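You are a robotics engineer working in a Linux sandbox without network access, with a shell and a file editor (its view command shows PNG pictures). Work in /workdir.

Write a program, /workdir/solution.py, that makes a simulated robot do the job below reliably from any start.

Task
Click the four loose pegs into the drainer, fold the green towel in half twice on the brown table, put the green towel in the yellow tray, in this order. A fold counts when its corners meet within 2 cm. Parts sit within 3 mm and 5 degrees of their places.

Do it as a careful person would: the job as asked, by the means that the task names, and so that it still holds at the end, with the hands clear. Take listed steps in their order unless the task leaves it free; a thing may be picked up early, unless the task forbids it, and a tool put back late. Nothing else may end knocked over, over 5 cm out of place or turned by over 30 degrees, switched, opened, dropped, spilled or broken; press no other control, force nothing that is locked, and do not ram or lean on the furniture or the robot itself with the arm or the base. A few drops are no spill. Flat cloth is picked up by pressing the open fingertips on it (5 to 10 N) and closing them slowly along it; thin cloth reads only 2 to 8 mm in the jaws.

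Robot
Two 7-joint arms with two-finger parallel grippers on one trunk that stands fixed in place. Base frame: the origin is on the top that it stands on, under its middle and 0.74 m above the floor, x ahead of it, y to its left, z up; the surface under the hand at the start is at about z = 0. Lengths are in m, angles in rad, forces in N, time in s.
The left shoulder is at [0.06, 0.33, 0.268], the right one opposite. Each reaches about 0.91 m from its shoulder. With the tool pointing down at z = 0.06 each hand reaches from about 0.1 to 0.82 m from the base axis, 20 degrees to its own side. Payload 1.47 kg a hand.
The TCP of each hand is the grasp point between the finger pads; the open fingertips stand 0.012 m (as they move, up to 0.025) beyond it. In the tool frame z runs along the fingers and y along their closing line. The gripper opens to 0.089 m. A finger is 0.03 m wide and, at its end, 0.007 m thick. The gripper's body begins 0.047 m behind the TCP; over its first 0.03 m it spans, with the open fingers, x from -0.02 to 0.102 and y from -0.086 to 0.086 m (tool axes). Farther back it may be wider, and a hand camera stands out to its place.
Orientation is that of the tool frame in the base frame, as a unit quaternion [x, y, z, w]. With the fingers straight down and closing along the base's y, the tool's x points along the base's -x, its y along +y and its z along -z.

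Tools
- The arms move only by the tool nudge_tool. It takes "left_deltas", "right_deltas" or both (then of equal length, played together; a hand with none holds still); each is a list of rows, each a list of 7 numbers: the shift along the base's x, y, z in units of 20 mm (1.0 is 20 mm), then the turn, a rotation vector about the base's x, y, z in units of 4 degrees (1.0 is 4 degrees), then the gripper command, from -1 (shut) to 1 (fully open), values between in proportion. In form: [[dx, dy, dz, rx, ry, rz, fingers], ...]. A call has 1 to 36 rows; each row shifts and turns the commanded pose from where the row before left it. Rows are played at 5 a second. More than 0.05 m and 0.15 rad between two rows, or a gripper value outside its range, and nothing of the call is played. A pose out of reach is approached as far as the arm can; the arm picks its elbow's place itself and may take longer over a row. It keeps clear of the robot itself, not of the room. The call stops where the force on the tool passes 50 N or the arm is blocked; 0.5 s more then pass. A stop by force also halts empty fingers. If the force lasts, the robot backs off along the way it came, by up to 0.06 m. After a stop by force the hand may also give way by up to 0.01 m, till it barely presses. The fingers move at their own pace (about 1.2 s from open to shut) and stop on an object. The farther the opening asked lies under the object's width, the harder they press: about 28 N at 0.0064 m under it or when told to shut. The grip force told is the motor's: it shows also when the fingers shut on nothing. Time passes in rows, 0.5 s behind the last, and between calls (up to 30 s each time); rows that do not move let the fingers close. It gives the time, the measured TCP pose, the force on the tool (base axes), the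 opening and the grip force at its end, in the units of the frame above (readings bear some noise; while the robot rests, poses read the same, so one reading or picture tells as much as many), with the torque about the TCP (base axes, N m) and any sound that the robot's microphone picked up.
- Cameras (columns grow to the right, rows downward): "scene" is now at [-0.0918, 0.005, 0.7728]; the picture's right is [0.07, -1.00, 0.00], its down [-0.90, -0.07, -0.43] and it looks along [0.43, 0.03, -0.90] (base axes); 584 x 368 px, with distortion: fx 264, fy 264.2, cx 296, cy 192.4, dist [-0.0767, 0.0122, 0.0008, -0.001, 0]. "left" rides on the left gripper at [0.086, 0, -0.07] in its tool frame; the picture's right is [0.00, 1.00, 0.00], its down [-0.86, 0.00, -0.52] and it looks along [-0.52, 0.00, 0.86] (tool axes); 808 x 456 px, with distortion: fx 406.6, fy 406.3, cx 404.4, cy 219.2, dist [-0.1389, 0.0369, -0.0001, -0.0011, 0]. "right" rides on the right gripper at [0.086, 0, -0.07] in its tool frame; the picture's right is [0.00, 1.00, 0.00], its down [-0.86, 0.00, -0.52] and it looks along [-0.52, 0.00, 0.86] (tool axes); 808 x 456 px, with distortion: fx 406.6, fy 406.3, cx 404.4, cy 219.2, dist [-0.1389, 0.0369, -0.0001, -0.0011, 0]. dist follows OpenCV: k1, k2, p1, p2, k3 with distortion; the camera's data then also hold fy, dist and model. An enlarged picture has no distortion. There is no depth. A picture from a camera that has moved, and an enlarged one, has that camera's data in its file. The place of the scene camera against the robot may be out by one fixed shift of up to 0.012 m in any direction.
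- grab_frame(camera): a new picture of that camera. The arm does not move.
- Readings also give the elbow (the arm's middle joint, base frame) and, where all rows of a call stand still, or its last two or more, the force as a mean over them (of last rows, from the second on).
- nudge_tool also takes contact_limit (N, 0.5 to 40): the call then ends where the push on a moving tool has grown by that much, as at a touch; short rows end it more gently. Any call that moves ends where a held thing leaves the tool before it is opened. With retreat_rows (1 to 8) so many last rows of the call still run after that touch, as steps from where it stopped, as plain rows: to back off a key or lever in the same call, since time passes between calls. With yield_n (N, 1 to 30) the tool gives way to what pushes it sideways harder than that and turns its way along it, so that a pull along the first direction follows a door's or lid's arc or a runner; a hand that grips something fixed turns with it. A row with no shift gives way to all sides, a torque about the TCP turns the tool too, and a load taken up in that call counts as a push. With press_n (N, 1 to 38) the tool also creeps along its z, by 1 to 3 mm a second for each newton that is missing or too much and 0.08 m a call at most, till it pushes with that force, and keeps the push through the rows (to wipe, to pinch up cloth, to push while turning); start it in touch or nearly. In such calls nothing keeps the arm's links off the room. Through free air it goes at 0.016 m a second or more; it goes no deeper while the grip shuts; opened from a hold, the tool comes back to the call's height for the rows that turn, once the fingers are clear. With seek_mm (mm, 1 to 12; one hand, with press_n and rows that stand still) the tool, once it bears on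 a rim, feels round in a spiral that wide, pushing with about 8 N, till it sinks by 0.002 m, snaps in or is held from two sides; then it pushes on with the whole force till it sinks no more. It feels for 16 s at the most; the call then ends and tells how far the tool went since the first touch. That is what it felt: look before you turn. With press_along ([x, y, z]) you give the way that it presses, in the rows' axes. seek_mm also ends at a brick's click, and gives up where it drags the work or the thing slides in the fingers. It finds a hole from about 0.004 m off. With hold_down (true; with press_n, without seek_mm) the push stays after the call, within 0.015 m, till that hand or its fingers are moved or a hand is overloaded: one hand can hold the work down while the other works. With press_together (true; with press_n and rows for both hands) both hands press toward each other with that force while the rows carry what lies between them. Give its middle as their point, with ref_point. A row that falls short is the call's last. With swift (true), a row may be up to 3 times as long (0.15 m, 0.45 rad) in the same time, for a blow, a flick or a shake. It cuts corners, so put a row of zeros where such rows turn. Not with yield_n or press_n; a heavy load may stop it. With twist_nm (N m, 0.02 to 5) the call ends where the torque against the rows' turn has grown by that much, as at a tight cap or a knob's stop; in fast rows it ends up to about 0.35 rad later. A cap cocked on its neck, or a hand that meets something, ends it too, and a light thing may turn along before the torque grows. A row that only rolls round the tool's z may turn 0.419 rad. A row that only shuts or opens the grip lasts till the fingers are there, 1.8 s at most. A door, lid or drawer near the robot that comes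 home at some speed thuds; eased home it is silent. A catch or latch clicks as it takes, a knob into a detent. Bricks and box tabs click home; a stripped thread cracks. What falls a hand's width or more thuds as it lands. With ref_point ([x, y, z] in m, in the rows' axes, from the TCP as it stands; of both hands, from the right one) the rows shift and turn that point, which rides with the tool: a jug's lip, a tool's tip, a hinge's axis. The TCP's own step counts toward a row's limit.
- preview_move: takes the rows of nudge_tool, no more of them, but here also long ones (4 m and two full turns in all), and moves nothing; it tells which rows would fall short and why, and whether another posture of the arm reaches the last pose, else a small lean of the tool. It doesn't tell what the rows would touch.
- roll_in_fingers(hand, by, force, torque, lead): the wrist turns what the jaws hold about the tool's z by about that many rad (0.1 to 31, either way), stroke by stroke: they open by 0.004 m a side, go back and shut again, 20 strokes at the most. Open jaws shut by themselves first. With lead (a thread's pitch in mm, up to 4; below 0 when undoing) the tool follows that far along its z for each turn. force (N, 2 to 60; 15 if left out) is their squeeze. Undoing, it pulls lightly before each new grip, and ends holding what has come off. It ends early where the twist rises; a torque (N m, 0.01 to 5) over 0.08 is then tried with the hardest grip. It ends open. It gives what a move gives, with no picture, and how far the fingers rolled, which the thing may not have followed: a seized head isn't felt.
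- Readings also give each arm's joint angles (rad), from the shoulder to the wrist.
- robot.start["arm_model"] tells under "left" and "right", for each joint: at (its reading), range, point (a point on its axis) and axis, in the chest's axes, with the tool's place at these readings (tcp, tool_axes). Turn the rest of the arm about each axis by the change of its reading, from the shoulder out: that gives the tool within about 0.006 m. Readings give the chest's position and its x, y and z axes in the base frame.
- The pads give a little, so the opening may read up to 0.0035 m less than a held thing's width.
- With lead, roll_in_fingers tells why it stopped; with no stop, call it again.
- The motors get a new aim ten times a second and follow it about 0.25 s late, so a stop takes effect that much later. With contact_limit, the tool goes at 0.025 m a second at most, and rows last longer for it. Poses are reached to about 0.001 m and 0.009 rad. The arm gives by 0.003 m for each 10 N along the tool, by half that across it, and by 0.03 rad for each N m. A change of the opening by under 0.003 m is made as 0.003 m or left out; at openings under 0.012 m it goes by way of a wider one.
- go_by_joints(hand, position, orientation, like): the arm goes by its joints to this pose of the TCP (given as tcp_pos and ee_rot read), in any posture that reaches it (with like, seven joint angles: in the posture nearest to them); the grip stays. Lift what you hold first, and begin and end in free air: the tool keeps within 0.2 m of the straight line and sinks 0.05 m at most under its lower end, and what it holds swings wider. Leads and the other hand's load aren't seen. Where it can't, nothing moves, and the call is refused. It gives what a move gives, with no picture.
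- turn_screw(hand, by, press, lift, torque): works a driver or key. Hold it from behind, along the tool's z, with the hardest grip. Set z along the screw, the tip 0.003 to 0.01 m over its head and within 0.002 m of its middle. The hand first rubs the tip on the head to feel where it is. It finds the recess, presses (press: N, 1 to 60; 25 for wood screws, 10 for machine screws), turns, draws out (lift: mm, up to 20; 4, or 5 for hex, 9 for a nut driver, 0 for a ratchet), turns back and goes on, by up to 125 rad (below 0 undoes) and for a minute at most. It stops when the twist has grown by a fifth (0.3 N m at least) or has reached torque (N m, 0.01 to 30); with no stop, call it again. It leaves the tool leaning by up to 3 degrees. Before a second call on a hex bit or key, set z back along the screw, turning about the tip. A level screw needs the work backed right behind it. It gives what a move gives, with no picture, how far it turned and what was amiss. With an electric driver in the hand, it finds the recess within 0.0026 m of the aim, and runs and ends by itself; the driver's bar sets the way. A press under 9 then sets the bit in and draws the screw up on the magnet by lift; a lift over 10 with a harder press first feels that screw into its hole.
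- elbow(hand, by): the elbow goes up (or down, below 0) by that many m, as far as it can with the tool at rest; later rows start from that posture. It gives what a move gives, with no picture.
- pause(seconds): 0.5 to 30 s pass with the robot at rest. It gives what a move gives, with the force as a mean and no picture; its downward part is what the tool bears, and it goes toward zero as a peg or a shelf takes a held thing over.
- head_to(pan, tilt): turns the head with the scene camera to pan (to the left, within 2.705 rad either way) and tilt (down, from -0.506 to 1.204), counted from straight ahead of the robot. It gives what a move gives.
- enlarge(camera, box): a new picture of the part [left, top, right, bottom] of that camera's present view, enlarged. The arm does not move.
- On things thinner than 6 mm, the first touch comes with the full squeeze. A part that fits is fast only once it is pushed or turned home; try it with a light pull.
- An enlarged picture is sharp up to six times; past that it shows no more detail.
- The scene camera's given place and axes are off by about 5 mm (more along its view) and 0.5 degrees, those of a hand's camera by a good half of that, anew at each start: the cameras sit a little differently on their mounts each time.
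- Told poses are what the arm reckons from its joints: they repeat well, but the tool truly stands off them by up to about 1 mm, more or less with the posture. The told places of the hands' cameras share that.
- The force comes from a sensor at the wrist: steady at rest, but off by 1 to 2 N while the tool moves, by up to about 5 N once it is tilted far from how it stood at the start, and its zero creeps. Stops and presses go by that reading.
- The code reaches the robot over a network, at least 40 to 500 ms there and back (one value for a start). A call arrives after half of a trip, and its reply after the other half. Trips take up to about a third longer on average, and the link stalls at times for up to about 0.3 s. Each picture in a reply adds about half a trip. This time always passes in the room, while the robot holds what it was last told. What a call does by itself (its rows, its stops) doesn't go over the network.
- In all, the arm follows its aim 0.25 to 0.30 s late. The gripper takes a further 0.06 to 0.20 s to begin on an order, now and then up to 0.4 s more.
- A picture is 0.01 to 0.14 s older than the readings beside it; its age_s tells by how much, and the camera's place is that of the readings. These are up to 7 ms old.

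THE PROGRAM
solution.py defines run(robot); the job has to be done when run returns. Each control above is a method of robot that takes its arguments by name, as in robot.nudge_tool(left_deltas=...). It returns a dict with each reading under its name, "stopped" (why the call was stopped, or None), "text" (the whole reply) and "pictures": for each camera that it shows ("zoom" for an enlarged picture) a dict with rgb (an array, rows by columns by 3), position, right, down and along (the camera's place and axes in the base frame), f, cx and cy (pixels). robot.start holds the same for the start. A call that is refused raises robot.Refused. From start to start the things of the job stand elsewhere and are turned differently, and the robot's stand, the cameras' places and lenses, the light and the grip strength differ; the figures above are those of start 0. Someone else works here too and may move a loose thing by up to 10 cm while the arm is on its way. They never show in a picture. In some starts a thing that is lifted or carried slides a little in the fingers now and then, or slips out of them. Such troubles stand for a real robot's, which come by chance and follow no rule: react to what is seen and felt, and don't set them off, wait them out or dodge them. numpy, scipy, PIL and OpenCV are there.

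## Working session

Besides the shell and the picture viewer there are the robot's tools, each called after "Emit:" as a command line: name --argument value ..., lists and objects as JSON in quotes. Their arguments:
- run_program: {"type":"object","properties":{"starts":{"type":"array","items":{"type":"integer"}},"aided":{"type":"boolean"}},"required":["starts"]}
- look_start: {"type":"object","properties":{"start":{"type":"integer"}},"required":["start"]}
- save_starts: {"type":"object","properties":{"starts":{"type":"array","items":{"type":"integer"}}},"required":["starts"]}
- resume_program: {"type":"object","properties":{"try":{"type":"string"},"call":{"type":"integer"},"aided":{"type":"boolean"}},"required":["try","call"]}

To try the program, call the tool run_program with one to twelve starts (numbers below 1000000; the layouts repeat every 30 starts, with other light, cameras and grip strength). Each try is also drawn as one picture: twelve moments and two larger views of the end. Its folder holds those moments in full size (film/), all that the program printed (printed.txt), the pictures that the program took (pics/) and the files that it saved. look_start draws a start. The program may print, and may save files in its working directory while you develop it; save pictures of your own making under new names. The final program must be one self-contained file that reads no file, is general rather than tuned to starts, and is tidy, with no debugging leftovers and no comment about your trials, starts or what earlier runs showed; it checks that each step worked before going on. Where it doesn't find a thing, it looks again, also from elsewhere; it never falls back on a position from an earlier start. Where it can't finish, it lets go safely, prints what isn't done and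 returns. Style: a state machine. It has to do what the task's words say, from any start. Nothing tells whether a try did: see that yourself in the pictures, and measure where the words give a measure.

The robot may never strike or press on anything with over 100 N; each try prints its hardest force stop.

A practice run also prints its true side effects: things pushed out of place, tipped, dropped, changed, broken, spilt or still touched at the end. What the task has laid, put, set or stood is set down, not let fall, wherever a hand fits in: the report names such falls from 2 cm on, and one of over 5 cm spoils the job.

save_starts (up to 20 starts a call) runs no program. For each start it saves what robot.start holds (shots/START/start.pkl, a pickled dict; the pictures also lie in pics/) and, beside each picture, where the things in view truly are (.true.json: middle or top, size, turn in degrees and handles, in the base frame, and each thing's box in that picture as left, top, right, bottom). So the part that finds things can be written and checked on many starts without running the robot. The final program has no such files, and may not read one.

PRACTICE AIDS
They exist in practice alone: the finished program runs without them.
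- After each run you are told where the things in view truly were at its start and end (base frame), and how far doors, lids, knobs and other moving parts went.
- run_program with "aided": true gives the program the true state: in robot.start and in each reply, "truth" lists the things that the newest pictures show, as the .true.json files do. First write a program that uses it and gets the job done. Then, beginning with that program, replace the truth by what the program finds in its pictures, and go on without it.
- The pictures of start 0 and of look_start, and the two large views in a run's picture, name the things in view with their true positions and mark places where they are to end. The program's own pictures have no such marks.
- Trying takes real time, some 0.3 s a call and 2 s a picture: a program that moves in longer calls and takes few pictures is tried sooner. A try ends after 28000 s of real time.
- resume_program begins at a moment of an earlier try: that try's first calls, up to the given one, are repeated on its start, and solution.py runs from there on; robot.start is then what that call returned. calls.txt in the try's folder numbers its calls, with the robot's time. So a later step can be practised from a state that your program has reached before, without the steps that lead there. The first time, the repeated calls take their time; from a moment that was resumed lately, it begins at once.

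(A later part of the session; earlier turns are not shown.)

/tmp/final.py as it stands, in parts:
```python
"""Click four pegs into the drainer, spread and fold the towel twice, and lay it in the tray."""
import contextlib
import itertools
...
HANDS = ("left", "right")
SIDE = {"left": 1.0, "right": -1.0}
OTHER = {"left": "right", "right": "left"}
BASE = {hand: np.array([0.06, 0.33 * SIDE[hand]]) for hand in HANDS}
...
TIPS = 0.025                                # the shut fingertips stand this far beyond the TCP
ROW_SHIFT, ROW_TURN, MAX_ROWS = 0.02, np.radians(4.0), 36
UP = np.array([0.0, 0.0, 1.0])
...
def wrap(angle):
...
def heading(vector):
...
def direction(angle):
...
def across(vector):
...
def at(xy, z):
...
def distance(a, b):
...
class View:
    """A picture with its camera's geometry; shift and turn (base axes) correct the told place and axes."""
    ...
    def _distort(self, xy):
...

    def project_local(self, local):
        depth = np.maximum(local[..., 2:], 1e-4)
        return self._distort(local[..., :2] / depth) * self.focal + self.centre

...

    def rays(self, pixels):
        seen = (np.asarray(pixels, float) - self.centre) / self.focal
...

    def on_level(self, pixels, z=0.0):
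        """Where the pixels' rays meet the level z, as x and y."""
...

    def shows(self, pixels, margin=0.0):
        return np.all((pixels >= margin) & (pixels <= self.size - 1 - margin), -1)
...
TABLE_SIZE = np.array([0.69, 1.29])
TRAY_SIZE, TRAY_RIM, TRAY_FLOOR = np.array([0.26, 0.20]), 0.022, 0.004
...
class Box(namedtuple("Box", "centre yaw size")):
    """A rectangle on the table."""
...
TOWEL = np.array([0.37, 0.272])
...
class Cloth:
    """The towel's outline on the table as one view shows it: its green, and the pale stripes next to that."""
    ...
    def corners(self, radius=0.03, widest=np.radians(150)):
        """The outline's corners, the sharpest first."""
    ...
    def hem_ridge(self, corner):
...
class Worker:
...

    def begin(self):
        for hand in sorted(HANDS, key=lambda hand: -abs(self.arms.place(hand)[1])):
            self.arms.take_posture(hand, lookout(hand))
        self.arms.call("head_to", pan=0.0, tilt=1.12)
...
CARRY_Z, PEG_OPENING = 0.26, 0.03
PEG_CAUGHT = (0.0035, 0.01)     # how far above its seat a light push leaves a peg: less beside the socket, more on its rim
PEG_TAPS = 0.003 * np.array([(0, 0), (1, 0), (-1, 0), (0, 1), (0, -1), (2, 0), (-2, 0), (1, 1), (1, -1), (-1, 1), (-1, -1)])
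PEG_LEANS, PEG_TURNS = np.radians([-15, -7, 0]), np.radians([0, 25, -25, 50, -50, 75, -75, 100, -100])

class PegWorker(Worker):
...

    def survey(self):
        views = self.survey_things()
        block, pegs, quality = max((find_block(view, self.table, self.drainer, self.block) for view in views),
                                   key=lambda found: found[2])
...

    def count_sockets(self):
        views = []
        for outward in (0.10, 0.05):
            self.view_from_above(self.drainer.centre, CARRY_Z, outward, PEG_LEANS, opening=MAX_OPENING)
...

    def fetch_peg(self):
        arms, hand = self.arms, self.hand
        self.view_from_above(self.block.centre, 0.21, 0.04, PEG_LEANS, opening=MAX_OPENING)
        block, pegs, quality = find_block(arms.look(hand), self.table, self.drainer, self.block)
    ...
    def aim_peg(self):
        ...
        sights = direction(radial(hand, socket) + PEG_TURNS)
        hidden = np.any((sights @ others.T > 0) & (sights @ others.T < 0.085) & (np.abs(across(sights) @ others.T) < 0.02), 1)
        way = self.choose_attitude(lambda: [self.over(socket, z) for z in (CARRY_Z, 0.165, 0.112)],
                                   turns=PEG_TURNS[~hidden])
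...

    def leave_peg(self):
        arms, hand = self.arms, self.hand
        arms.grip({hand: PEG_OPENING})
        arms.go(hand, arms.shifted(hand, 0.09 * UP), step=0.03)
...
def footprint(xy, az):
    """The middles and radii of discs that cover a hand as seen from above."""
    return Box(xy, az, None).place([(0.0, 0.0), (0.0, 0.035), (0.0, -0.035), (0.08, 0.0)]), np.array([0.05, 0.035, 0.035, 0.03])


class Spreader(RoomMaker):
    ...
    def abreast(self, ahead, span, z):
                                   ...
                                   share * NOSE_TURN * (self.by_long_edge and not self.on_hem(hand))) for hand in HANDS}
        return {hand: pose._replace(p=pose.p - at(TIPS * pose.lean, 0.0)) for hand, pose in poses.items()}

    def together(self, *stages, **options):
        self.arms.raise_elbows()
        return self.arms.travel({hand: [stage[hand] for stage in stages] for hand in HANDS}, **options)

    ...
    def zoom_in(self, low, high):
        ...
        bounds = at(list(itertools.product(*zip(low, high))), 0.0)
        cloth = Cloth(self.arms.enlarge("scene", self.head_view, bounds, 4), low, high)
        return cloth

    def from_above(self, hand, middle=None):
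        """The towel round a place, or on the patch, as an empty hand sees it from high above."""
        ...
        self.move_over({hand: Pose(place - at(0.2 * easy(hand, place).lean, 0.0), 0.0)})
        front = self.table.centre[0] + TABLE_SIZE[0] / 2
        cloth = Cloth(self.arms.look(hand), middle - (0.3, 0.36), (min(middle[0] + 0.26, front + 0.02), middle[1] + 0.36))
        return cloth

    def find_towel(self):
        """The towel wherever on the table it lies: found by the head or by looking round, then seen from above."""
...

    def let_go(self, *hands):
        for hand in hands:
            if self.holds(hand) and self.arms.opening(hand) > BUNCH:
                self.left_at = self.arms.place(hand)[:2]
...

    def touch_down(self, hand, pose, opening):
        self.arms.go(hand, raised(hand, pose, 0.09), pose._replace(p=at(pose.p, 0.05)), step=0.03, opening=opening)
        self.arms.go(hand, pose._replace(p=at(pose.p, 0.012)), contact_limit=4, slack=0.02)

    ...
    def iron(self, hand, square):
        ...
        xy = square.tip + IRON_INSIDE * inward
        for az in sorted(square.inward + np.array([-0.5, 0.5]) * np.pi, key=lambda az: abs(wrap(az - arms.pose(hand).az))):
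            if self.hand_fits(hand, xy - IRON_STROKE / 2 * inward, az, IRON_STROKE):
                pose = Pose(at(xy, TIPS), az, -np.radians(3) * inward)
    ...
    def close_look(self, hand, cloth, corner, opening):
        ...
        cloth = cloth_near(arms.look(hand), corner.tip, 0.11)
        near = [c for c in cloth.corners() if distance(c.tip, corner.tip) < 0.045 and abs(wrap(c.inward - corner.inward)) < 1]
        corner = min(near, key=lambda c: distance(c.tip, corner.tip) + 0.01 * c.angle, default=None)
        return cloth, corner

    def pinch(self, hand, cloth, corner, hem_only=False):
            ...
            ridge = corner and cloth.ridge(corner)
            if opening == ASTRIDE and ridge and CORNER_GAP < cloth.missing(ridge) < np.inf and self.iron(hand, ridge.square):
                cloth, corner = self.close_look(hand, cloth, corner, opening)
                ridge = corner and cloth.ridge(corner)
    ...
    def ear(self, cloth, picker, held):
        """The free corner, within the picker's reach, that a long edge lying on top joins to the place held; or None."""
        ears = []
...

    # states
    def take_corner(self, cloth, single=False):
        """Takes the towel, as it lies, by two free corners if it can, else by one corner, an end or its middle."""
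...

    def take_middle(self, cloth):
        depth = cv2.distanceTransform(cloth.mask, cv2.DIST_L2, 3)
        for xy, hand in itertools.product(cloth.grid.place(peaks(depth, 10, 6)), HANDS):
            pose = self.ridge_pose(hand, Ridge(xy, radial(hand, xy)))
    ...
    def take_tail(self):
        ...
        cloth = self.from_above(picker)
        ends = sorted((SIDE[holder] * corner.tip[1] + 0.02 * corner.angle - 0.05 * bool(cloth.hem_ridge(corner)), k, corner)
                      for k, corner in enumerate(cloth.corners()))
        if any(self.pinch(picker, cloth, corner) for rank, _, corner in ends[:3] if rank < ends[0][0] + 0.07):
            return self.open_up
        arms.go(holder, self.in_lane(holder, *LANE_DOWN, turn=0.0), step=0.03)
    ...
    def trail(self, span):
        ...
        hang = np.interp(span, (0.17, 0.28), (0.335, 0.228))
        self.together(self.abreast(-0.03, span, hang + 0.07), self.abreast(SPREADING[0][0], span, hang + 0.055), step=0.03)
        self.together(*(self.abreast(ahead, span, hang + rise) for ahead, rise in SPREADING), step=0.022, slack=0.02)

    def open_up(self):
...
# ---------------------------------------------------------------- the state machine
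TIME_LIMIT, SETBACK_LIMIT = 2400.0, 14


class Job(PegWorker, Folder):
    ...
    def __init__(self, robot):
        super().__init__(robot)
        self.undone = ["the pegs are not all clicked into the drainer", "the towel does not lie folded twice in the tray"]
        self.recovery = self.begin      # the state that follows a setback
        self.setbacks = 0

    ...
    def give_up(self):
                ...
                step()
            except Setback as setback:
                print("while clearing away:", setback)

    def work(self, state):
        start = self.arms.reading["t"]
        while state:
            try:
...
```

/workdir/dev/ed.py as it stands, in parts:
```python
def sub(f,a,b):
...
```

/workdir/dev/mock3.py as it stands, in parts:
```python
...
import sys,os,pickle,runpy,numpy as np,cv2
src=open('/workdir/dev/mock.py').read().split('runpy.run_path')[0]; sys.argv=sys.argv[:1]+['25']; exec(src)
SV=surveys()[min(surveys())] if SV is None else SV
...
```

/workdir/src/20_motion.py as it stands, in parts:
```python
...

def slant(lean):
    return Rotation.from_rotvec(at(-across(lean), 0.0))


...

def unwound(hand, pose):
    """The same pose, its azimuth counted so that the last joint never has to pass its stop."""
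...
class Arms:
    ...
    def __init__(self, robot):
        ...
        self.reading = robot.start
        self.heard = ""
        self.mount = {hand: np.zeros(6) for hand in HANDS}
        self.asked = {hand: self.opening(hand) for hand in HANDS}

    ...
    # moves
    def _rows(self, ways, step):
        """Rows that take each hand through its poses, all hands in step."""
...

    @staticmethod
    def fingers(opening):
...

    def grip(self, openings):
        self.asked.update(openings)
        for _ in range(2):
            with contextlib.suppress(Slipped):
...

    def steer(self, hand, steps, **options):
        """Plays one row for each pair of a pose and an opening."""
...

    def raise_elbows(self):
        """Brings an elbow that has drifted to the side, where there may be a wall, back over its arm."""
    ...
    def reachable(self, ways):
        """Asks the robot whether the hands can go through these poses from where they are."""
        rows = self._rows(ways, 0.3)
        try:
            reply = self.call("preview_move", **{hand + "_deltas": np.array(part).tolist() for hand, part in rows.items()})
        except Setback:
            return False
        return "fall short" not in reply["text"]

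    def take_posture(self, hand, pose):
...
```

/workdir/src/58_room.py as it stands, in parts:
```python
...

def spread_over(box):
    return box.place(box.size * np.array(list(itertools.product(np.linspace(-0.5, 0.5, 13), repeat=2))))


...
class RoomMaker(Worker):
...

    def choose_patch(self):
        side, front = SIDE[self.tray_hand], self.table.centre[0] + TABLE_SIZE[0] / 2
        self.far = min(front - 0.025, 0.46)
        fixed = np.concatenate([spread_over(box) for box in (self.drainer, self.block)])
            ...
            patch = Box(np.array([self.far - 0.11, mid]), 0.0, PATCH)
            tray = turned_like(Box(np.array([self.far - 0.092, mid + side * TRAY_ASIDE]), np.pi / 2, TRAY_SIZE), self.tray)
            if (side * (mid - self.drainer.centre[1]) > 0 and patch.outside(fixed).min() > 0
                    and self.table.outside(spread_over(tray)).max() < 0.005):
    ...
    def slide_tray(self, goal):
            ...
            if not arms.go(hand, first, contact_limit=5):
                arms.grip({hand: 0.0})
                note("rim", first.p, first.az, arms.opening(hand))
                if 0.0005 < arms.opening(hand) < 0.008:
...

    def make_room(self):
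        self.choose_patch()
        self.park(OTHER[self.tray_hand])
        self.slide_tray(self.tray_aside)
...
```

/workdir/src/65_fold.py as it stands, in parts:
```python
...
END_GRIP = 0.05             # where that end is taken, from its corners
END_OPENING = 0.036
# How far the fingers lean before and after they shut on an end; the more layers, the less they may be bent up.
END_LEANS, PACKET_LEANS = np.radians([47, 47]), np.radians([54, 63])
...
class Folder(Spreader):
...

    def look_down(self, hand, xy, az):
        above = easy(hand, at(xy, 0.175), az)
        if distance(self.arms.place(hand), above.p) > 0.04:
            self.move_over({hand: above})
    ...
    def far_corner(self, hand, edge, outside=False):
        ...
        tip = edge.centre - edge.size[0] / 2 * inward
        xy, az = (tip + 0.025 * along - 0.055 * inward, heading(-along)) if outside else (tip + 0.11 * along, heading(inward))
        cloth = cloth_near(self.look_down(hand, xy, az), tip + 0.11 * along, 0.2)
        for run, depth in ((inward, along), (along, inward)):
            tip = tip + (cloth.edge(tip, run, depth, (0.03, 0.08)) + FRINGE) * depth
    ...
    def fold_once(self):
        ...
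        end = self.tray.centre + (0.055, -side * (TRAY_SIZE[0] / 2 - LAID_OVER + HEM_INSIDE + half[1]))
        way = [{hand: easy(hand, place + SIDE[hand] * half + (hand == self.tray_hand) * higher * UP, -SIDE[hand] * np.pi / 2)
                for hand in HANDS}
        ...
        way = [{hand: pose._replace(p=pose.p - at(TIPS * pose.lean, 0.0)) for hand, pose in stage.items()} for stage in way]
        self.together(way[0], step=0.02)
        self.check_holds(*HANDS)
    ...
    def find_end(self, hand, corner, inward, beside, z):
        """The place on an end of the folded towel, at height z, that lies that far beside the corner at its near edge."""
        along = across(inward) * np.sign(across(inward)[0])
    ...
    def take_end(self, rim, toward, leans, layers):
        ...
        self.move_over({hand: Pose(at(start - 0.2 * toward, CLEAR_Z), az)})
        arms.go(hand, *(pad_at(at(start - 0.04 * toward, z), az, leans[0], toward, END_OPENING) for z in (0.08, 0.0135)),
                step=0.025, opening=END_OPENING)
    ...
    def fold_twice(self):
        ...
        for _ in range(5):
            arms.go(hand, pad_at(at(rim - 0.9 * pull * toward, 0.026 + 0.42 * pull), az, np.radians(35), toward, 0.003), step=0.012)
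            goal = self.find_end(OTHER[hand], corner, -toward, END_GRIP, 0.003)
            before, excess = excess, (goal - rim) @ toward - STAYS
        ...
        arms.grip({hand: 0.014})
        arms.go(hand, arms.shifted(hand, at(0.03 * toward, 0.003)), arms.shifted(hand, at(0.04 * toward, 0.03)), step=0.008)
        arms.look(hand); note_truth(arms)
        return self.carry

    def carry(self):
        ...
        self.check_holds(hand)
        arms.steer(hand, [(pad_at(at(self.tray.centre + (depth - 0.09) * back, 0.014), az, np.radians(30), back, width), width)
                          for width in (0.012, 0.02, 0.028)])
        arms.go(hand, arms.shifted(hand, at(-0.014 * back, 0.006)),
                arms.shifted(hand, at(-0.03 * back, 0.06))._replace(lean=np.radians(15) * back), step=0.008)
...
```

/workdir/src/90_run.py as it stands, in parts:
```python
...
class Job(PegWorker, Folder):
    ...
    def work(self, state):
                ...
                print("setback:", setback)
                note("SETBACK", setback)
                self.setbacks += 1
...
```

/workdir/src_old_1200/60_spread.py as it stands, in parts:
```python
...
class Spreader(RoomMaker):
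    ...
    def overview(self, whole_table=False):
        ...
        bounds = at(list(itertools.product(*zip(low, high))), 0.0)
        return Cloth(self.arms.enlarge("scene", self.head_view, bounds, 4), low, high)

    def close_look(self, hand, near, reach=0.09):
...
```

```bash
cd /workdir && cat > /tmp/e3.py <<'EOF'
import sys; sys.path.insert(0,'/workdir/dev')
from ed import *
f='src/00_head.py'
sub(f,'''"""Click four pegs into the drainer, spread and fold the towel twice, and lay it in the tray."""
''','''"""Clicks four pegs into the drainer, folds the towel in half twice, and lays it in the tray.

The job is a state machine (class Job): each state does one step, checks it and returns the next state.

    pegs:   begin -> survey -> count_sockets -> (fetch_peg -> aim_peg -> enter_socket -> seat_peg -> leave_peg) x 4
    spread: make_room -> size_up -> take_tail / open_up / take_ear -> size_up ... until the towel lies flat
    fold:   fold_once -> draw_back -> fold_twice -> carry -> check_towel -> tidy_up

A step that fails raises Setback; clear_peg_hand or put_down then frees the hands, and the robot looks again.
The tray is slid beside the towel so that its rim props up the end to be gripped, and is slid back at the end.
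"""
''')
f='src/10_camera.py'
between(f,'    def on_level(self','    def shows(self','')
f='src/20_motion.py'
between(f,'    def _rows(self, ways, step):','    @staticmethod','''    def _rows_through(self, hand, poses, openings):
        """One row for each pose and opening, from where the hand is."""
        places = [self.place(hand)] + [pose.p for pose in poses]
        turns = [self.rotation(hand)] + [pose.rotation() for pose in poses]
        return [[*((b - a) / ROW_SHIFT), *((s * r.inv()).as_rotvec() / ROW_TURN), self.fingers(opening)]
                for a, b, r, s, opening in zip(places, places[1:], turns, turns[1:], openings)]

    def _rows(self, ways, step):
        """Rows that take each hand through its poses, all hands in step."""
        tracks = {hand: [self.pose(hand)] for hand in ways}
        for stage in zip(*ways.values()):
            legs = {hand: (tracks[hand][-1], unwound(hand, pose)) for hand, pose in zip(ways, stage)}
            length = max(max(distance(a.p, b.p) / step, np.hypot(b.az - a.az, distance(a.lean, b.lean)) / (3.2 * step))
                         for a, b in legs.values())
            count = max(1, int(np.ceil(length - 0.02)))
            for hand, (a, b) in legs.items():
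                tracks[hand] += [blend(a, b, k / count) for k in range(1, count + 1)]
        return {hand: self._rows_through(hand, track[1:], itertools.repeat(self.asked[hand]))
                for hand, track in tracks.items()}

''')
between(f,'    def steer(self','    def raise_elbows','''    def steer(self, hand, poses, openings):
        """Moves hand and fingers together, one row for each pose and opening."""
        self.asked[hand] = openings[-1]
        with contextlib.suppress(Slipped):
            self.play({hand: self._rows_through(hand, poses, openings)})

''')
sub(f,'''        rows = self._rows(ways, 0.3)
        try:
            reply = self.call("preview_move", **{hand + "_deltas": np.array(part).tolist() for hand, part in rows.items()})
        except Setback:
            return False
        return "fall short" not in reply["text"]
''','''        rows = {hand + "_deltas": np.array(part).tolist() for hand, part in self._rows(ways, 0.3).items()}
        try:
            return "fall short" not in self.call("preview_move", **rows)["text"]
        except Setback:
            return False
''')
sub(f,"        self.heard = \"\"\n        self.mount = {hand: np.zeros(6) for hand in HANDS}\n        self.asked = {hand: self.opening(hand) for hand in HANDS}",
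"        self.heard = \"\"                                             # the sounds since this was last cleared\n        self.mount = {hand: np.zeros(6) for hand in HANDS}          # how each hand's camera is off its told place\n        self.asked = {hand: self.opening(hand) for hand in HANDS}   # the openings that the fingers were last told")
sub(f,'''    def grip(self, openings):
''','''    def grip(self, openings):
        """Sets the openings; again if the first call ends early because the held thing has left the fingers."""
''')
sub(f,'''def unwound(hand''','''def tips_at(pose):
    """The pose shifted sideways so that the shut fingertips, not the TCP, are over its place."""
    return pose._replace(p=pose.p - at(TIPS * pose.lean, 0.0))


def unwound(hand''')
sub(f,'''def slant(lean):
''','''def slant(lean):
    """The turn that slants fingers pointing straight down by a lean."""
''')
f='src/50_job.py'
sub(f,'''    def begin(self):
''','''    def begin(self):
        """Brings the hands, and the head, to where their cameras see the table."""
''')
f='src/55_pegs.py'
between(f,'PEG_CAUGHT =','PEG_LEANS,','''# How far above its seat a light push leaves a peg that is in its socket: less if beside it, more if on its rim.
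PEG_CAUGHT = (0.0035, 0.01)
# Where the peg's tip is set down after misses, from where the socket was seen.
PEG_TAPS = 0.003 * np.array([(0, 0), (1, 0), (-1, 0), (0, 1), (0, -1), (2, 0), (-2, 0),
                             (1, 1), (1, -1), (-1, 1), (-1, -1)])
''')
sub(f,'''        hidden = np.any((sights @ others.T > 0) & (sights @ others.T < 0.085) & (np.abs(across(sights) @ others.T) < 0.02), 1)
''','''        ahead, beside = sights @ others.T, across(sights) @ others.T
        hidden = np.any((ahead > 0) & (ahead < 0.085) & (np.abs(beside) < 0.02), 1)
''')
sub(f,'''    def survey(self):
''','''    def survey(self):
        """Finds the block with its pegs, and chooses the hand that is nearest to it and to the drainer."""
''')
sub(f,'''    def count_sockets(self):
''','''    def count_sockets(self):
        """Sees from two places which of the drainer's sockets are free."""
''')
sub(f,'''    def fetch_peg(self):
''','''    def fetch_peg(self):
        """Looks at the block, then closely at one peg, and lifts that out by its top."""
''')
sub(f,'''    def leave_peg(self):
''','''    def leave_peg(self):
        """Lets go of the seated peg."""
''')
f='src/58_room.py'
sub(f,'''            tray = turned_like(Box(np.array([self.far - 0.092, mid + side * TRAY_ASIDE]), np.pi / 2, TRAY_SIZE), self.tray)
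''','''            beside = np.array([self.far - 0.092, mid + side * TRAY_ASIDE])
            tray = turned_like(Box(beside, np.pi / 2, TRAY_SIZE), self.tray)
''')
sub(f,'''    def choose_patch(self):
''','''    def choose_patch(self):
        """Chooses a patch near the robot's middle that is clear of drainer and block and leaves room for the tray."""
''')
sub(f,'''    def make_room(self):
''','''    def make_room(self):
        """Chooses the patch and slides the tray beside it."""
''')
sub(f,'''def spread_over(box):
''','''def spread_over(box):
    """Points all over a Box."""
''')
f='src/60_spread.py'
sub(f,'''    return Box(xy, az, None).place([(0.0, 0.0), (0.0, 0.035), (0.0, -0.035), (0.08, 0.0)]), np.array([0.05, 0.035, 0.035, 0.03])
''','''    middles = Box(xy, az, None).place([(0.0, 0.0), (0.0, 0.035), (0.0, -0.035), (0.08, 0.0)])
    return middles, np.array([0.05, 0.035, 0.035, 0.03])
''')
sub(f,"        return {hand: pose._replace(p=pose.p - at(TIPS * pose.lean, 0.0)) for hand, pose in poses.items()}","        return {hand: tips_at(pose) for hand, pose in poses.items()}")
sub(f,'''        front = self.table.centre[0] + TABLE_SIZE[0] / 2
        cloth = Cloth(self.arms.look(hand), middle - (0.3, 0.36), (min(middle[0] + 0.26, front + 0.02), middle[1] + 0.36))
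        note_truth(self.arms)
        return cloth
''','''        front = min(middle[0] + 0.26, self.table.centre[0] + TABLE_SIZE[0] / 2 + 0.02)
        return Cloth(self.arms.look(hand), middle - (0.3, 0.36), (front, middle[1] + 0.36))
''')
sub(f,'''        cloth = Cloth(self.arms.enlarge("scene", self.head_view, bounds, 4), low, high)
        note_truth(self.arms)
        return cloth
''','''        return Cloth(self.arms.enlarge("scene", self.head_view, bounds, 4), low, high)
''')
sub(f,'''        for az in sorted(square.inward + np.array([-0.5, 0.5]) * np.pi, key=lambda az: abs(wrap(az - arms.pose(hand).az))):
''','''        crosswise = square.inward + np.array([-0.5, 0.5]) * np.pi
        for az in sorted(crosswise, key=lambda az: abs(wrap(az - arms.pose(hand).az))):
''')
sub(f,'''        near = [c for c in cloth.corners() if distance(c.tip, corner.tip) < 0.045 and abs(wrap(c.inward - corner.inward)) < 1]
        corner = min(near, key=lambda c: distance(c.tip, corner.tip) + 0.01 * c.angle, default=None)
''','''        near = [seen for seen in cloth.corners()
                if distance(seen.tip, corner.tip) < 0.045 and abs(wrap(seen.inward - corner.inward)) < 1]
        corner = min(near, key=lambda seen: distance(seen.tip, corner.tip) + 0.01 * seen.angle, default=None)
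''')
sub(f,'''            if opening == ASTRIDE and ridge and CORNER_GAP < cloth.missing(ridge) < np.inf and self.iron(hand, ridge.square):
''','''            turned_over = ridge and CORNER_GAP < cloth.missing(ridge) < np.inf
            if turned_over and opening == ASTRIDE and self.iron(hand, ridge.square):
''')
sub(f,'''The free corner, within the picker's reach, that a long edge lying on top joins to the place held; or None.''','''A free corner within the picker's reach that a long edge, lying on top, joins to the place held; or None.''')
between(f,'    # states\n','    def take_middle','''    def corner_choices(self, cloth, single):
        """Ways to take the towel, the most promising first.

        Each is a hand, its corner, a corner for the other hand or None, and whether a long edge joins the two."""
        choices = []
        for corner, hand in itertools.product(cloth.corners(), HANDS):
            ridge = cloth.ridge(corner)
            if not self.ridge_pose(hand, ridge):
                continue
            ear = None if single else self.ear(cloth, OTHER[hand], ridge.xy)
            second = ear or (self.second_corner(cloth, OTHER[hand], ridge) if ridge.square and not single else None)
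            if ridge.square:
                outward = SIDE[hand] * across(direction(ridge.az)) @ (corner.tip - ridge.xy) > 0
                merit = 3 + 8 * (corner.tip[0] - self.far) + (2.5 if ear else 1.5 if second else 0.6 * outward)
            else:
                merit = 4.3 if ear else 4 * distance(corner.tip, cloth.outline.mean(0))
            if self.left_at is not None:
                merit += 12 * distance(corner.tip, self.left_at)
            merit += 3 * SIDE[hand] * self.mid - 0.15 * corner.angle - 0.3 * distance(corner.tip, BASE[hand])
            choices.append((merit, hand, corner, second, bool(ear)))
        return [choice[1:] for choice in sorted(choices, key=lambda choice: -choice[0])]

    # states
    def take_corner(self, cloth, single=False):
        """Takes the towel, as it lies, by two free corners if it can, else by one corner, an end or its middle."""
        arms, choosy = self.arms, cloth.area > HEAP_AREA and self.left_at is None
        for hand, corner, second, long_edge in self.corner_choices(cloth, single)[:4]:
            if not self.pinch(hand, cloth, corner):
                continue
            if choosy and arms.opening(hand) > BUNCH:
                self.let_go(hand)
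                return self.size_up
            if not (long_edge and arms.opening(hand) < BUNCH or second and self.on_hem(hand)):
                return self.take_tail
            aside = HANDS_APART - SIDE[hand] * (arms.place(hand)[1] - second.tip[1])
            note("second", second.tip, long_edge, aside)
            if aside > 0:
                arms.go(hand, arms.shifted(hand, aside * np.array([-0.4, SIDE[hand], 0.0])), step=0.02, slack=0.02)
            if not self.pinch(OTHER[hand], cloth, second, hem_only=True):
                return self.take_tail
            self.by_long_edge = long_edge
            return self.open_up
        return self.take_middle(cloth)

''')
sub(f,'''    def take_middle(self, cloth):
''','''    def take_middle(self, cloth):
        """Takes the towel wherever it is broad and a hand fits."""
''')
sub(f,'''        ends = sorted((SIDE[holder] * corner.tip[1] + 0.02 * corner.angle - 0.05 * bool(cloth.hem_ridge(corner)), k, corner)
                      for k, corner in enumerate(cloth.corners()))
        if any(self.pinch(picker, cloth, corner) for rank, _, corner in ends[:3] if rank < ends[0][0] + 0.07):
''','''        ends = [(SIDE[holder] * corner.tip[1] + 0.02 * corner.angle - 0.05 * bool(cloth.hem_ridge(corner)), corner)
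                for corner in cloth.corners()]
        ends.sort(key=lambda end: end[0])
        if any(self.pinch(picker, cloth, corner) for rank, corner in ends[:3] if rank < ends[0][0] + 0.07):
''')
sub(f,'''        self.together(self.abreast(-0.03, span, hang + 0.07), self.abreast(SPREADING[0][0], span, hang + 0.055), step=0.03)
''','''        self.together(self.abreast(-0.03, span, hang + 0.07), self.abreast(SPREADING[0][0], span, hang + 0.055),
                      step=0.03)
''')
sub(f,'''    def together(self, *stages, **options):
''','''    def together(self, *stages, **options):
        """Moves both hands in step; each stage holds a pose for each of them."""
''')
sub(f,'''    def let_go(self, *hands):
''','''    def let_go(self, *hands):
        """Opens the hands, and remembers where a bunch was left."""
''')
sub(f,'''    def touch_down(self, hand, pose, opening):
''','''    def touch_down(self, hand, pose, opening):
        """Lowers the fingertips until they touch."""
''')
f='src/65_fold.py'
sub(f,'''        xy, az = (tip + 0.025 * along - 0.055 * inward, heading(-along)) if outside else (tip + 0.11 * along, heading(inward))
        cloth = cloth_near(self.look_down(hand, xy, az), tip + 0.11 * along, 0.2)
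''','''        if outside:
            view = self.look_down(hand, tip + 0.025 * along - 0.055 * inward, heading(-along))
        else:
            view = self.look_down(hand, tip + 0.11 * along, heading(inward))
        cloth = cloth_near(view, tip + 0.11 * along, 0.2)
''')
sub(f,'''    def look_down(self, hand, xy, az):
''','''    def look_down(self, hand, xy, az):
        """A close view from above a place."""
''')
between(f,'        way = [{hand: easy(hand, place + SIDE[hand] * half','        self.together(way[0], step=0.02)','''        places = trailing(end, direction(np.pi), TOWEL[1] / 2 + 0.013, 0.065)
        way = [{hand: tips_at(easy(hand, place + SIDE[hand] * half + (hand == self.tray_hand) * higher * UP,
                                   -SIDE[hand] * np.pi / 2)) for hand in HANDS}
               for place, higher in zip(places, OVER_RIM)]
''')
sub(f,'''The place on an end of the folded towel, at height z, that lies that far beside the corner at its near edge.''','''The place on an end of the folded towel, at height z, that lies that far beside its near corner.''')
between(f,'        arms.go(hand, *(pad_at(at(start - 0.04 * toward, z)','        arms.grip({hand: 0.0})\n        note("end held"','''        above, behind, under = (pad_at(at(start - back * toward, z), az, leans[0], toward, END_OPENING)
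                                for back, z in ((0.04, 0.08), (0.04, UNDER_Z), (0.0, UNDER_Z)))
        arms.go(hand, above, behind, step=0.025, opening=END_OPENING)
        arms.go(hand, under, step=0.008)
        arms.look(hand)
        stages = np.linspace((0.0, leans[0], END_OPENING), (1.0, leans[1], NEARLY_SHUT), 9)[1:]
        closing = [pad_at(at(start + 0.004 * share ** 3 * toward, UNDER_Z + 0.014 * share), az, lean, toward, width)
                   for share, lean, width in stages]
        arms.steer(hand, closing, stages[:, 2])
''')
sub(f,"END_OPENING = 0.036\n","END_OPENING, UNDER_Z = 0.036, 0.0135    # the lower pad's tip slips under it at that height\n")
sub(f,'''            arms.go(hand, pad_at(at(rim - 0.9 * pull * toward, 0.026 + 0.42 * pull), az, np.radians(35), toward, 0.003), step=0.012)
''','''            drawn = at(rim - 0.9 * pull * toward, 0.026 + 0.42 * pull)
            arms.go(hand, pad_at(drawn, az, np.radians(35), toward, 0.003), step=0.012)
''')
sub(f,'''        arms.go(hand, arms.shifted(hand, at(0.03 * toward, 0.003)), arms.shifted(hand, at(0.04 * toward, 0.03)), step=0.008)
''','''        arms.go(hand, arms.shifted(hand, at(0.03 * toward, 0.003)), arms.shifted(hand, at(0.04 * toward, 0.03)),
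                step=0.008)
''')
sub(f,'''        arms.steer(hand, [(pad_at(at(self.tray.centre + (depth - 0.09) * back, 0.014), az, np.radians(30), back, width), width)
                          for width in (0.012, 0.02, 0.028)])
''','''        laid, widths = at(self.tray.centre + (depth - 0.09) * back, 0.014), (0.012, 0.02, 0.028)
        arms.steer(hand, [pad_at(laid, az, np.radians(30), back, width) for width in widths], widths)
''')
f='src/90_run.py'
sub(f,'''        self.undone = ["the pegs are not all clicked into the drainer", "the towel does not lie folded twice in the tray"]
''','''        self.undone = ["the pegs are not all clicked into the drainer",
                       "the towel does not lie folded twice in the tray"]
''')
sub(f,'''TIME_LIMIT, SETBACK_LIMIT = 2400.0, 14
''','''TIME_LIMIT, SETBACK_LIMIT = 2400.0, 14      # after so many seconds, or setbacks in one part of the job, it gives up
FAILURES = (Setback, ValueError, IndexError, cv2.error)     # the last three: a picture with nothing to measure in it
''')
sub(f,'''            except Setback as setback:
                print("setback:", setback)''','''            except FAILURES as setback:
                print("setback:", setback)''')
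sub(f,'''    def work(self, state):
''','''    def work(self, state):
        """Runs the states from this one on, and prints what is left undone."""
''')
EOF
python /tmp/e3.py && cat dev/ed.py && python dev/final.py /tmp/final.py && cat >> dev/x_cloth.py <<'EOF'
for _name in ('zoom_in','from_above'):
    def _wrapped(self,*a,_f=getattr(Job,_name),**k):
        c=_f(self,*a,**k); note_truth(self.arms); return c
    setattr(Dev,_name,_wrapped)
EOF
python - <<'EOF'
import re
p='/workdir/src/90_run.py'; s=open(p).read()
s=s.replace('note("SETBACK", setback)','note("SETBACK", setback, "" if isinstance(setback, Setback) else __import__("traceback").format_exc())'); open(p,'w').write(s)
EOF
python dev/build.py dev/rec.py dev/x_cloth.py && (timeout 500 python dev/mock3.py > /tmp/m.txt 2>&1; grep -c Traceback /tmp/m.txt; wc -l /tmp/m.txt; cat dev/mock3.py | head -70)
```

```text
def sub(f,a,b):
    f='/workdir/'+f; s=open(f).read(); assert s.count(a)==1,(f,a,s.count(a)); open(f,'w').write(s.replace(a,b))
def between(f,a,b,new):
    f='/workdir/'+f; s=open(f).read(); assert s.count(a)==1,(f,a,s.count(a)); i=s.index(a); j=s.index(b,i) if b else len(s); open(f,'w').write(s[:i]+new+s[j:])
unused 115 rays
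1975 lines []
1
22 /tmp/m.txt
# dry run with a drawn flat towel / strip / packet: catches plain bugs in the fold states
import sys,os,pickle,runpy,numpy as np,cv2
src=open('/workdir/dev/mock.py').read().split('runpy.run_path')[0]; sys.argv=sys.argv[:1]+['25']; exec(src)
SV=surveys()[min(surveys())] if SV is None else SV
g=runpy.run_path('/workdir/solution.py'); globals().update({k:g[k] for k in('Box','View','CAMERA_AXES','CAMERA_PLACE','TRAY_SIZE')})
W=dict(towel=Box(np.array([.30,0.]),np.pi/2+.03,np.array([.375,.277])),tray=Box(np.array([.345,.365]),np.pi/2,TRAY_SIZE))
def render(p):
    v=View(p); px=np.stack(np.meshgrid(np.arange(v.size[0]),np.arange(v.size[1])),-1); im=np.zeros(v.rgb.shape,np.uint8)+np.uint8((170,125,85))
    im[W['tray'].outside(v.on_level(px,.022))<0]=(215,195,50); xy=v.on_level(px,.002); t=W['towel']; m=t.outside(xy)<0; im[m]=(50,130,80)
    im[m&(((t.local(xy)[...,1]+t.size[1]/2-.0025)%.068)<.010)]=(200,205,195); return dict(p,rgb=im)
class R2(Robot):
    def grab_frame(s,camera):
        p=dict(Robot.grab_frame(s,camera)['pictures'][camera])
        if camera!='scene':
            r=R.from_quat(s.r[camera+'_ee_rot']); p['position']=s.r[camera+'_tcp_pos']+r.apply(CAMERA_PLACE); p['right'],p['down'],p['along']=r.apply(CAMERA_AXES)
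        return dict(pictures={camera:render(p)})
j=g['Dev'](R2()); j.table=Box(np.array([.115,0.]),0.,g['TABLE_SIZE']); j.tray=W['tray']; j.drainer=Box(np.array([.175,-.3]),0.,g['PLATE_SIZE']); j.block=Box(np.array([.38,-.35]),0.,g['BLOCK_SIZE']); j.head_view=j.arms.look('scene')
st=j.make_room; W['tray']=Box(np.array([.343,.36]),np.pi/2,TRAY_SIZE); j.tray=W['tray']
for k in range(10):
    print(st.__name__)
    if st.__name__=='draw_back': W['towel']=Box(np.array([.37,.057]),np.pi/2,np.array([.375,.141]))
    if st.__name__=='carry': W['towel']=Box(np.array([.335,.158]),np.pi/2,np.array([.185,.141]))
    if st.__name__=='check_towel': W['towel']=Box(W['tray'].centre,np.pi/2,np.array([.185,.141]))
    try: st=st()
    except g['Setback'] as e: print(e); st={'fold_twice':j.carry,'carry':j.check_towel}.get(st.__name__)
    if st is None: break
W['towel']=Box(np.array([.30,0.]),np.pi/2+.45,np.array([.375,.277])); j.socket=j.peg_from=np.array([.2,-.3]); j.seated=.124; j.free_sockets=[1,2]; j.hand='right'
def take_middle(): return j.take_middle(j.find_towel())
for st in (j.size_up,j.take_tail,j.open_up,j.take_ear,j.put_down,take_middle,j.give_up,j.enter_socket,j.seat_peg,j.clear_peg_hand,j.put_peg_back,j.leave_peg):
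    try: print(st.__name__,getattr(st(),'__name__',None))
    except g['Setback'] as e: print(st.__name__,e)
print(open('log.txt').read()[-3800:])
```

```bash
cd /workdir && cat > dev/view_extra.py <<'EOF'
def _rays(self, pixels):
    seen = (np.asarray(pixels, float) - self.centre) / self.focal
    xy = seen.copy()
    for _ in range(12):
        xy += seen - self._distort(xy)
    return np.concatenate([xy, np.ones_like(xy[..., :1])], -1) @ self.axes
def _on_level(self, pixels, z=0.0):
    rays = self.rays(pixels)
    return self.position[:2] + rays[..., :2] * (z - self.position[2]) / np.minimum(rays[..., 2:], -1e-3)
View.rays, View.on_level = _rays, _on_level
EOF
cat dev/view_extra.py >> dev/rec.py
python - <<'EOF'
import sys; sys.path.insert(0,'/workdir/dev')
from ed import *
between('src/10_camera.py','    def rays(self','    def shows(self','')
sub('src/10_camera.py','''    def project_local(self, local):
''','''    def project_local(self, local):
        """The pixels of points given in the camera's own axes."""
''')
EOF
cat dev/sv.py | head -20; python dev/build.py dev/rec.py dev/x_cloth.py && (timeout 500 python dev/mock3.py > /tmp/m.txt 2>&1; grep -c Traceback /tmp/m.txt; head -32 /tmp/m.txt | cut -c1-150); python dev/final.py /tmp/final.py
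```

```text
import pickle,glob,json,sys,os
sys.path.insert(0,'/workdir/dev')
def load_src(lim=100):
    ns={}
    for f in sorted(glob.glob('/workdir/src/*.py')):
        if int(os.path.basename(f)[:2])<lim: exec(compile(open(f).read(),f,'exec'),ns)
    return ns
def surveys(pat='014'):
    out={}
    for d in glob.glob(f'/workdir/runs/{pat}_start*'):
        if os.path.exists(d+'/survey.pkl'): out[int(d.split('start')[-1])]=pickle.load(open(d+'/survey.pkl','rb'))
    return dict(sorted(out.items()))
def views(ns,sv):
    import numpy as np
    V={}
    for h in ns['HANDS']:
        m=ns['find_mount'](ns['View'](sv[h+'_open']))
        if m is None: print('no mount',h); m=np.zeros(6)
        for k in ('_open','_shut'): V[h+k]=ns['hand_view'](sv[h+k],np.array(sv['reading'][h+'_tcp_pos']),m)
    V['scene']=ns['View'](sv['scene']); return V
0
make_room
size_up
open_up
size_up
fold_once
draw_back
fold_twice
the towel's end is not held by all its layers, lying flat
carry
the towel's end is not held by all its layers, lying flat
check_towel
towel_done
size_up open_up
take_tail open_up
open_up take_ear
take_ear size_up
put_down make_room
take_middle take_tail
give_up None
enter_socket seat_peg
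seat_peg the peg did not click
clear_peg_hand survey
put_peg_back None
leave_peg fetch_peg
0.025,-0.2409,0.5501] [0.025,-0.2409,0.5501] [0.,0.,0.]
c77 t0 v14 far corner right [0.4416,-0.181] (0 )
c77 t0 v14 end right [0.4416,-0.181] stripe 0.141 depth 0.276 inside -0.002018
c88 t0 v14 nipped (left right) (0.012 0.012 0.007 0.007 0.007 0.007) w (0.002 0.002) ([0.2949,0.171,0.016] [0.3052,-0.171,0.016])
c89 t0 v14 elbow right 0.0938 [0.025,-0.2409,0.5501] [0.025,-0.2409,0.5501] [0.,0.,0.]
c95 t0 v15 elbow right 0.0938 [0.025,-0.2409,0.5501] [0.025,-0.2409,0.5501] [0.,0.,0.]
c113 t0 v15 elbow right 0.09332 [0.025,-0.2409,0.5501] [0.025,-0.2409,0.5501] [0.,0.,0.]
c117 t0 v16 end left [0.3565,0.24]
1969 lines []
```

```bash
cd /workdir && sed -i 's#^    return ns$#    exec(open("/workdir/dev/view_extra.py").read(),ns); return ns#' dev/sv.py && python dev/final.py && cat dev/view_extra.py >> solution.py && printf 'Dev=Job\nTWO_LAYERS=FOUR_LAYERS=(0,1)\nopen("log.txt","w")\n' >> solution.py && (timeout 500 python dev/mock3.py 2>&1 | head -40 | cut -c1-150); python dev/final.py; sed -n '/^# -* the state machine/,$p' solution.py
```

```text
1969 lines []
make_room
size_up
open_up
size_up
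fold_once
draw_back
fold_twice
the folded towel's end was not found
carry
check_towel
towel_done
size_up open_up
take_tail open_up
open_up take_ear
take_ear size_up
put_down make_room
take_middle take_tail
give_up None
enter_socket seat_peg
seat_peg the peg did not click
clear_peg_hand survey
put_peg_back None
leave_peg fetch_peg

1969 lines []
# ---------------------------------------------------------------- the state machine
TIME_LIMIT, SETBACK_LIMIT = 2400.0, 14      # after so many seconds, or setbacks in one part of the job, it gives up
FAILURES = (Setback, ValueError, IndexError, cv2.error)     # the last three: a picture with nothing to measure in it


class Job(PegWorker, Folder):
    """Each state is a method that does one step, checks it and returns the next state."""

    def __init__(self, robot):
        super().__init__(robot)
        self.undone = ["the pegs are not all clicked into the drainer",
                       "the towel does not lie folded twice in the tray"]
        self.recovery = self.begin      # the state that follows a setback
        self.setbacks = 0

    def count_sockets(self):
        self.recovery = self.clear_peg_hand
        return super().count_sockets()

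    def pegs_done(self):
        self.undone.pop(0)
        self.recovery, self.setbacks = self.put_down, 0
        return self.make_room

    def towel_done(self):
        self.undone.pop(0)
        self.recovery, self.setbacks = self.tidy_up, SETBACK_LIMIT - 2
        return self.tidy_up

    def tidy_up(self):
        """Slides the tray back to where it stood, a little short of the arm's base, and takes the hands away."""
        home = self.tray_home
        if home:
            self.slide_tray(home._replace(centre=home.centre + 0.01 * unit(home.centre - BASE[self.tray_hand])))
            self.tray_home = None
        self.park(*HANDS)
        return None

    def give_up(self):
        """Sets down what is held and takes the hands away."""
        if self.tray_home:
            self.undone.append("the tray has not been slid back to its place")
        set_down = self.put_down if self.recovery == self.put_down else self.put_peg_back
        for step in (set_down, lambda: self.park(*HANDS)):
            try:
                step()
            except Setback as setback:
                print("while clearing away:", setback)

    def work(self, state):
        """Runs the states from this one on, and prints what is left undone."""
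        start = self.arms.reading["t"]
        while state:
            try:
                state = state()
            except FAILURES as setback:
                print("setback:", setback)
                self.setbacks += 1
                state = self.recovery
            late = state == self.size_up and self.arms.reading["t"] > start + TIME_LIMIT
            if late or self.setbacks > SETBACK_LIMIT:
                state = self.give_up()
        print("not done: " + "; ".join(self.undone) if self.undone else "done")


def run(robot):
    job = Job(robot)
    job.work(job.begin)
```

```bash
cd /workdir && mkdir -p versions && cp solution.py versions/v1.py && cp -r src versions/src_v1
```

```text
(no output)
```

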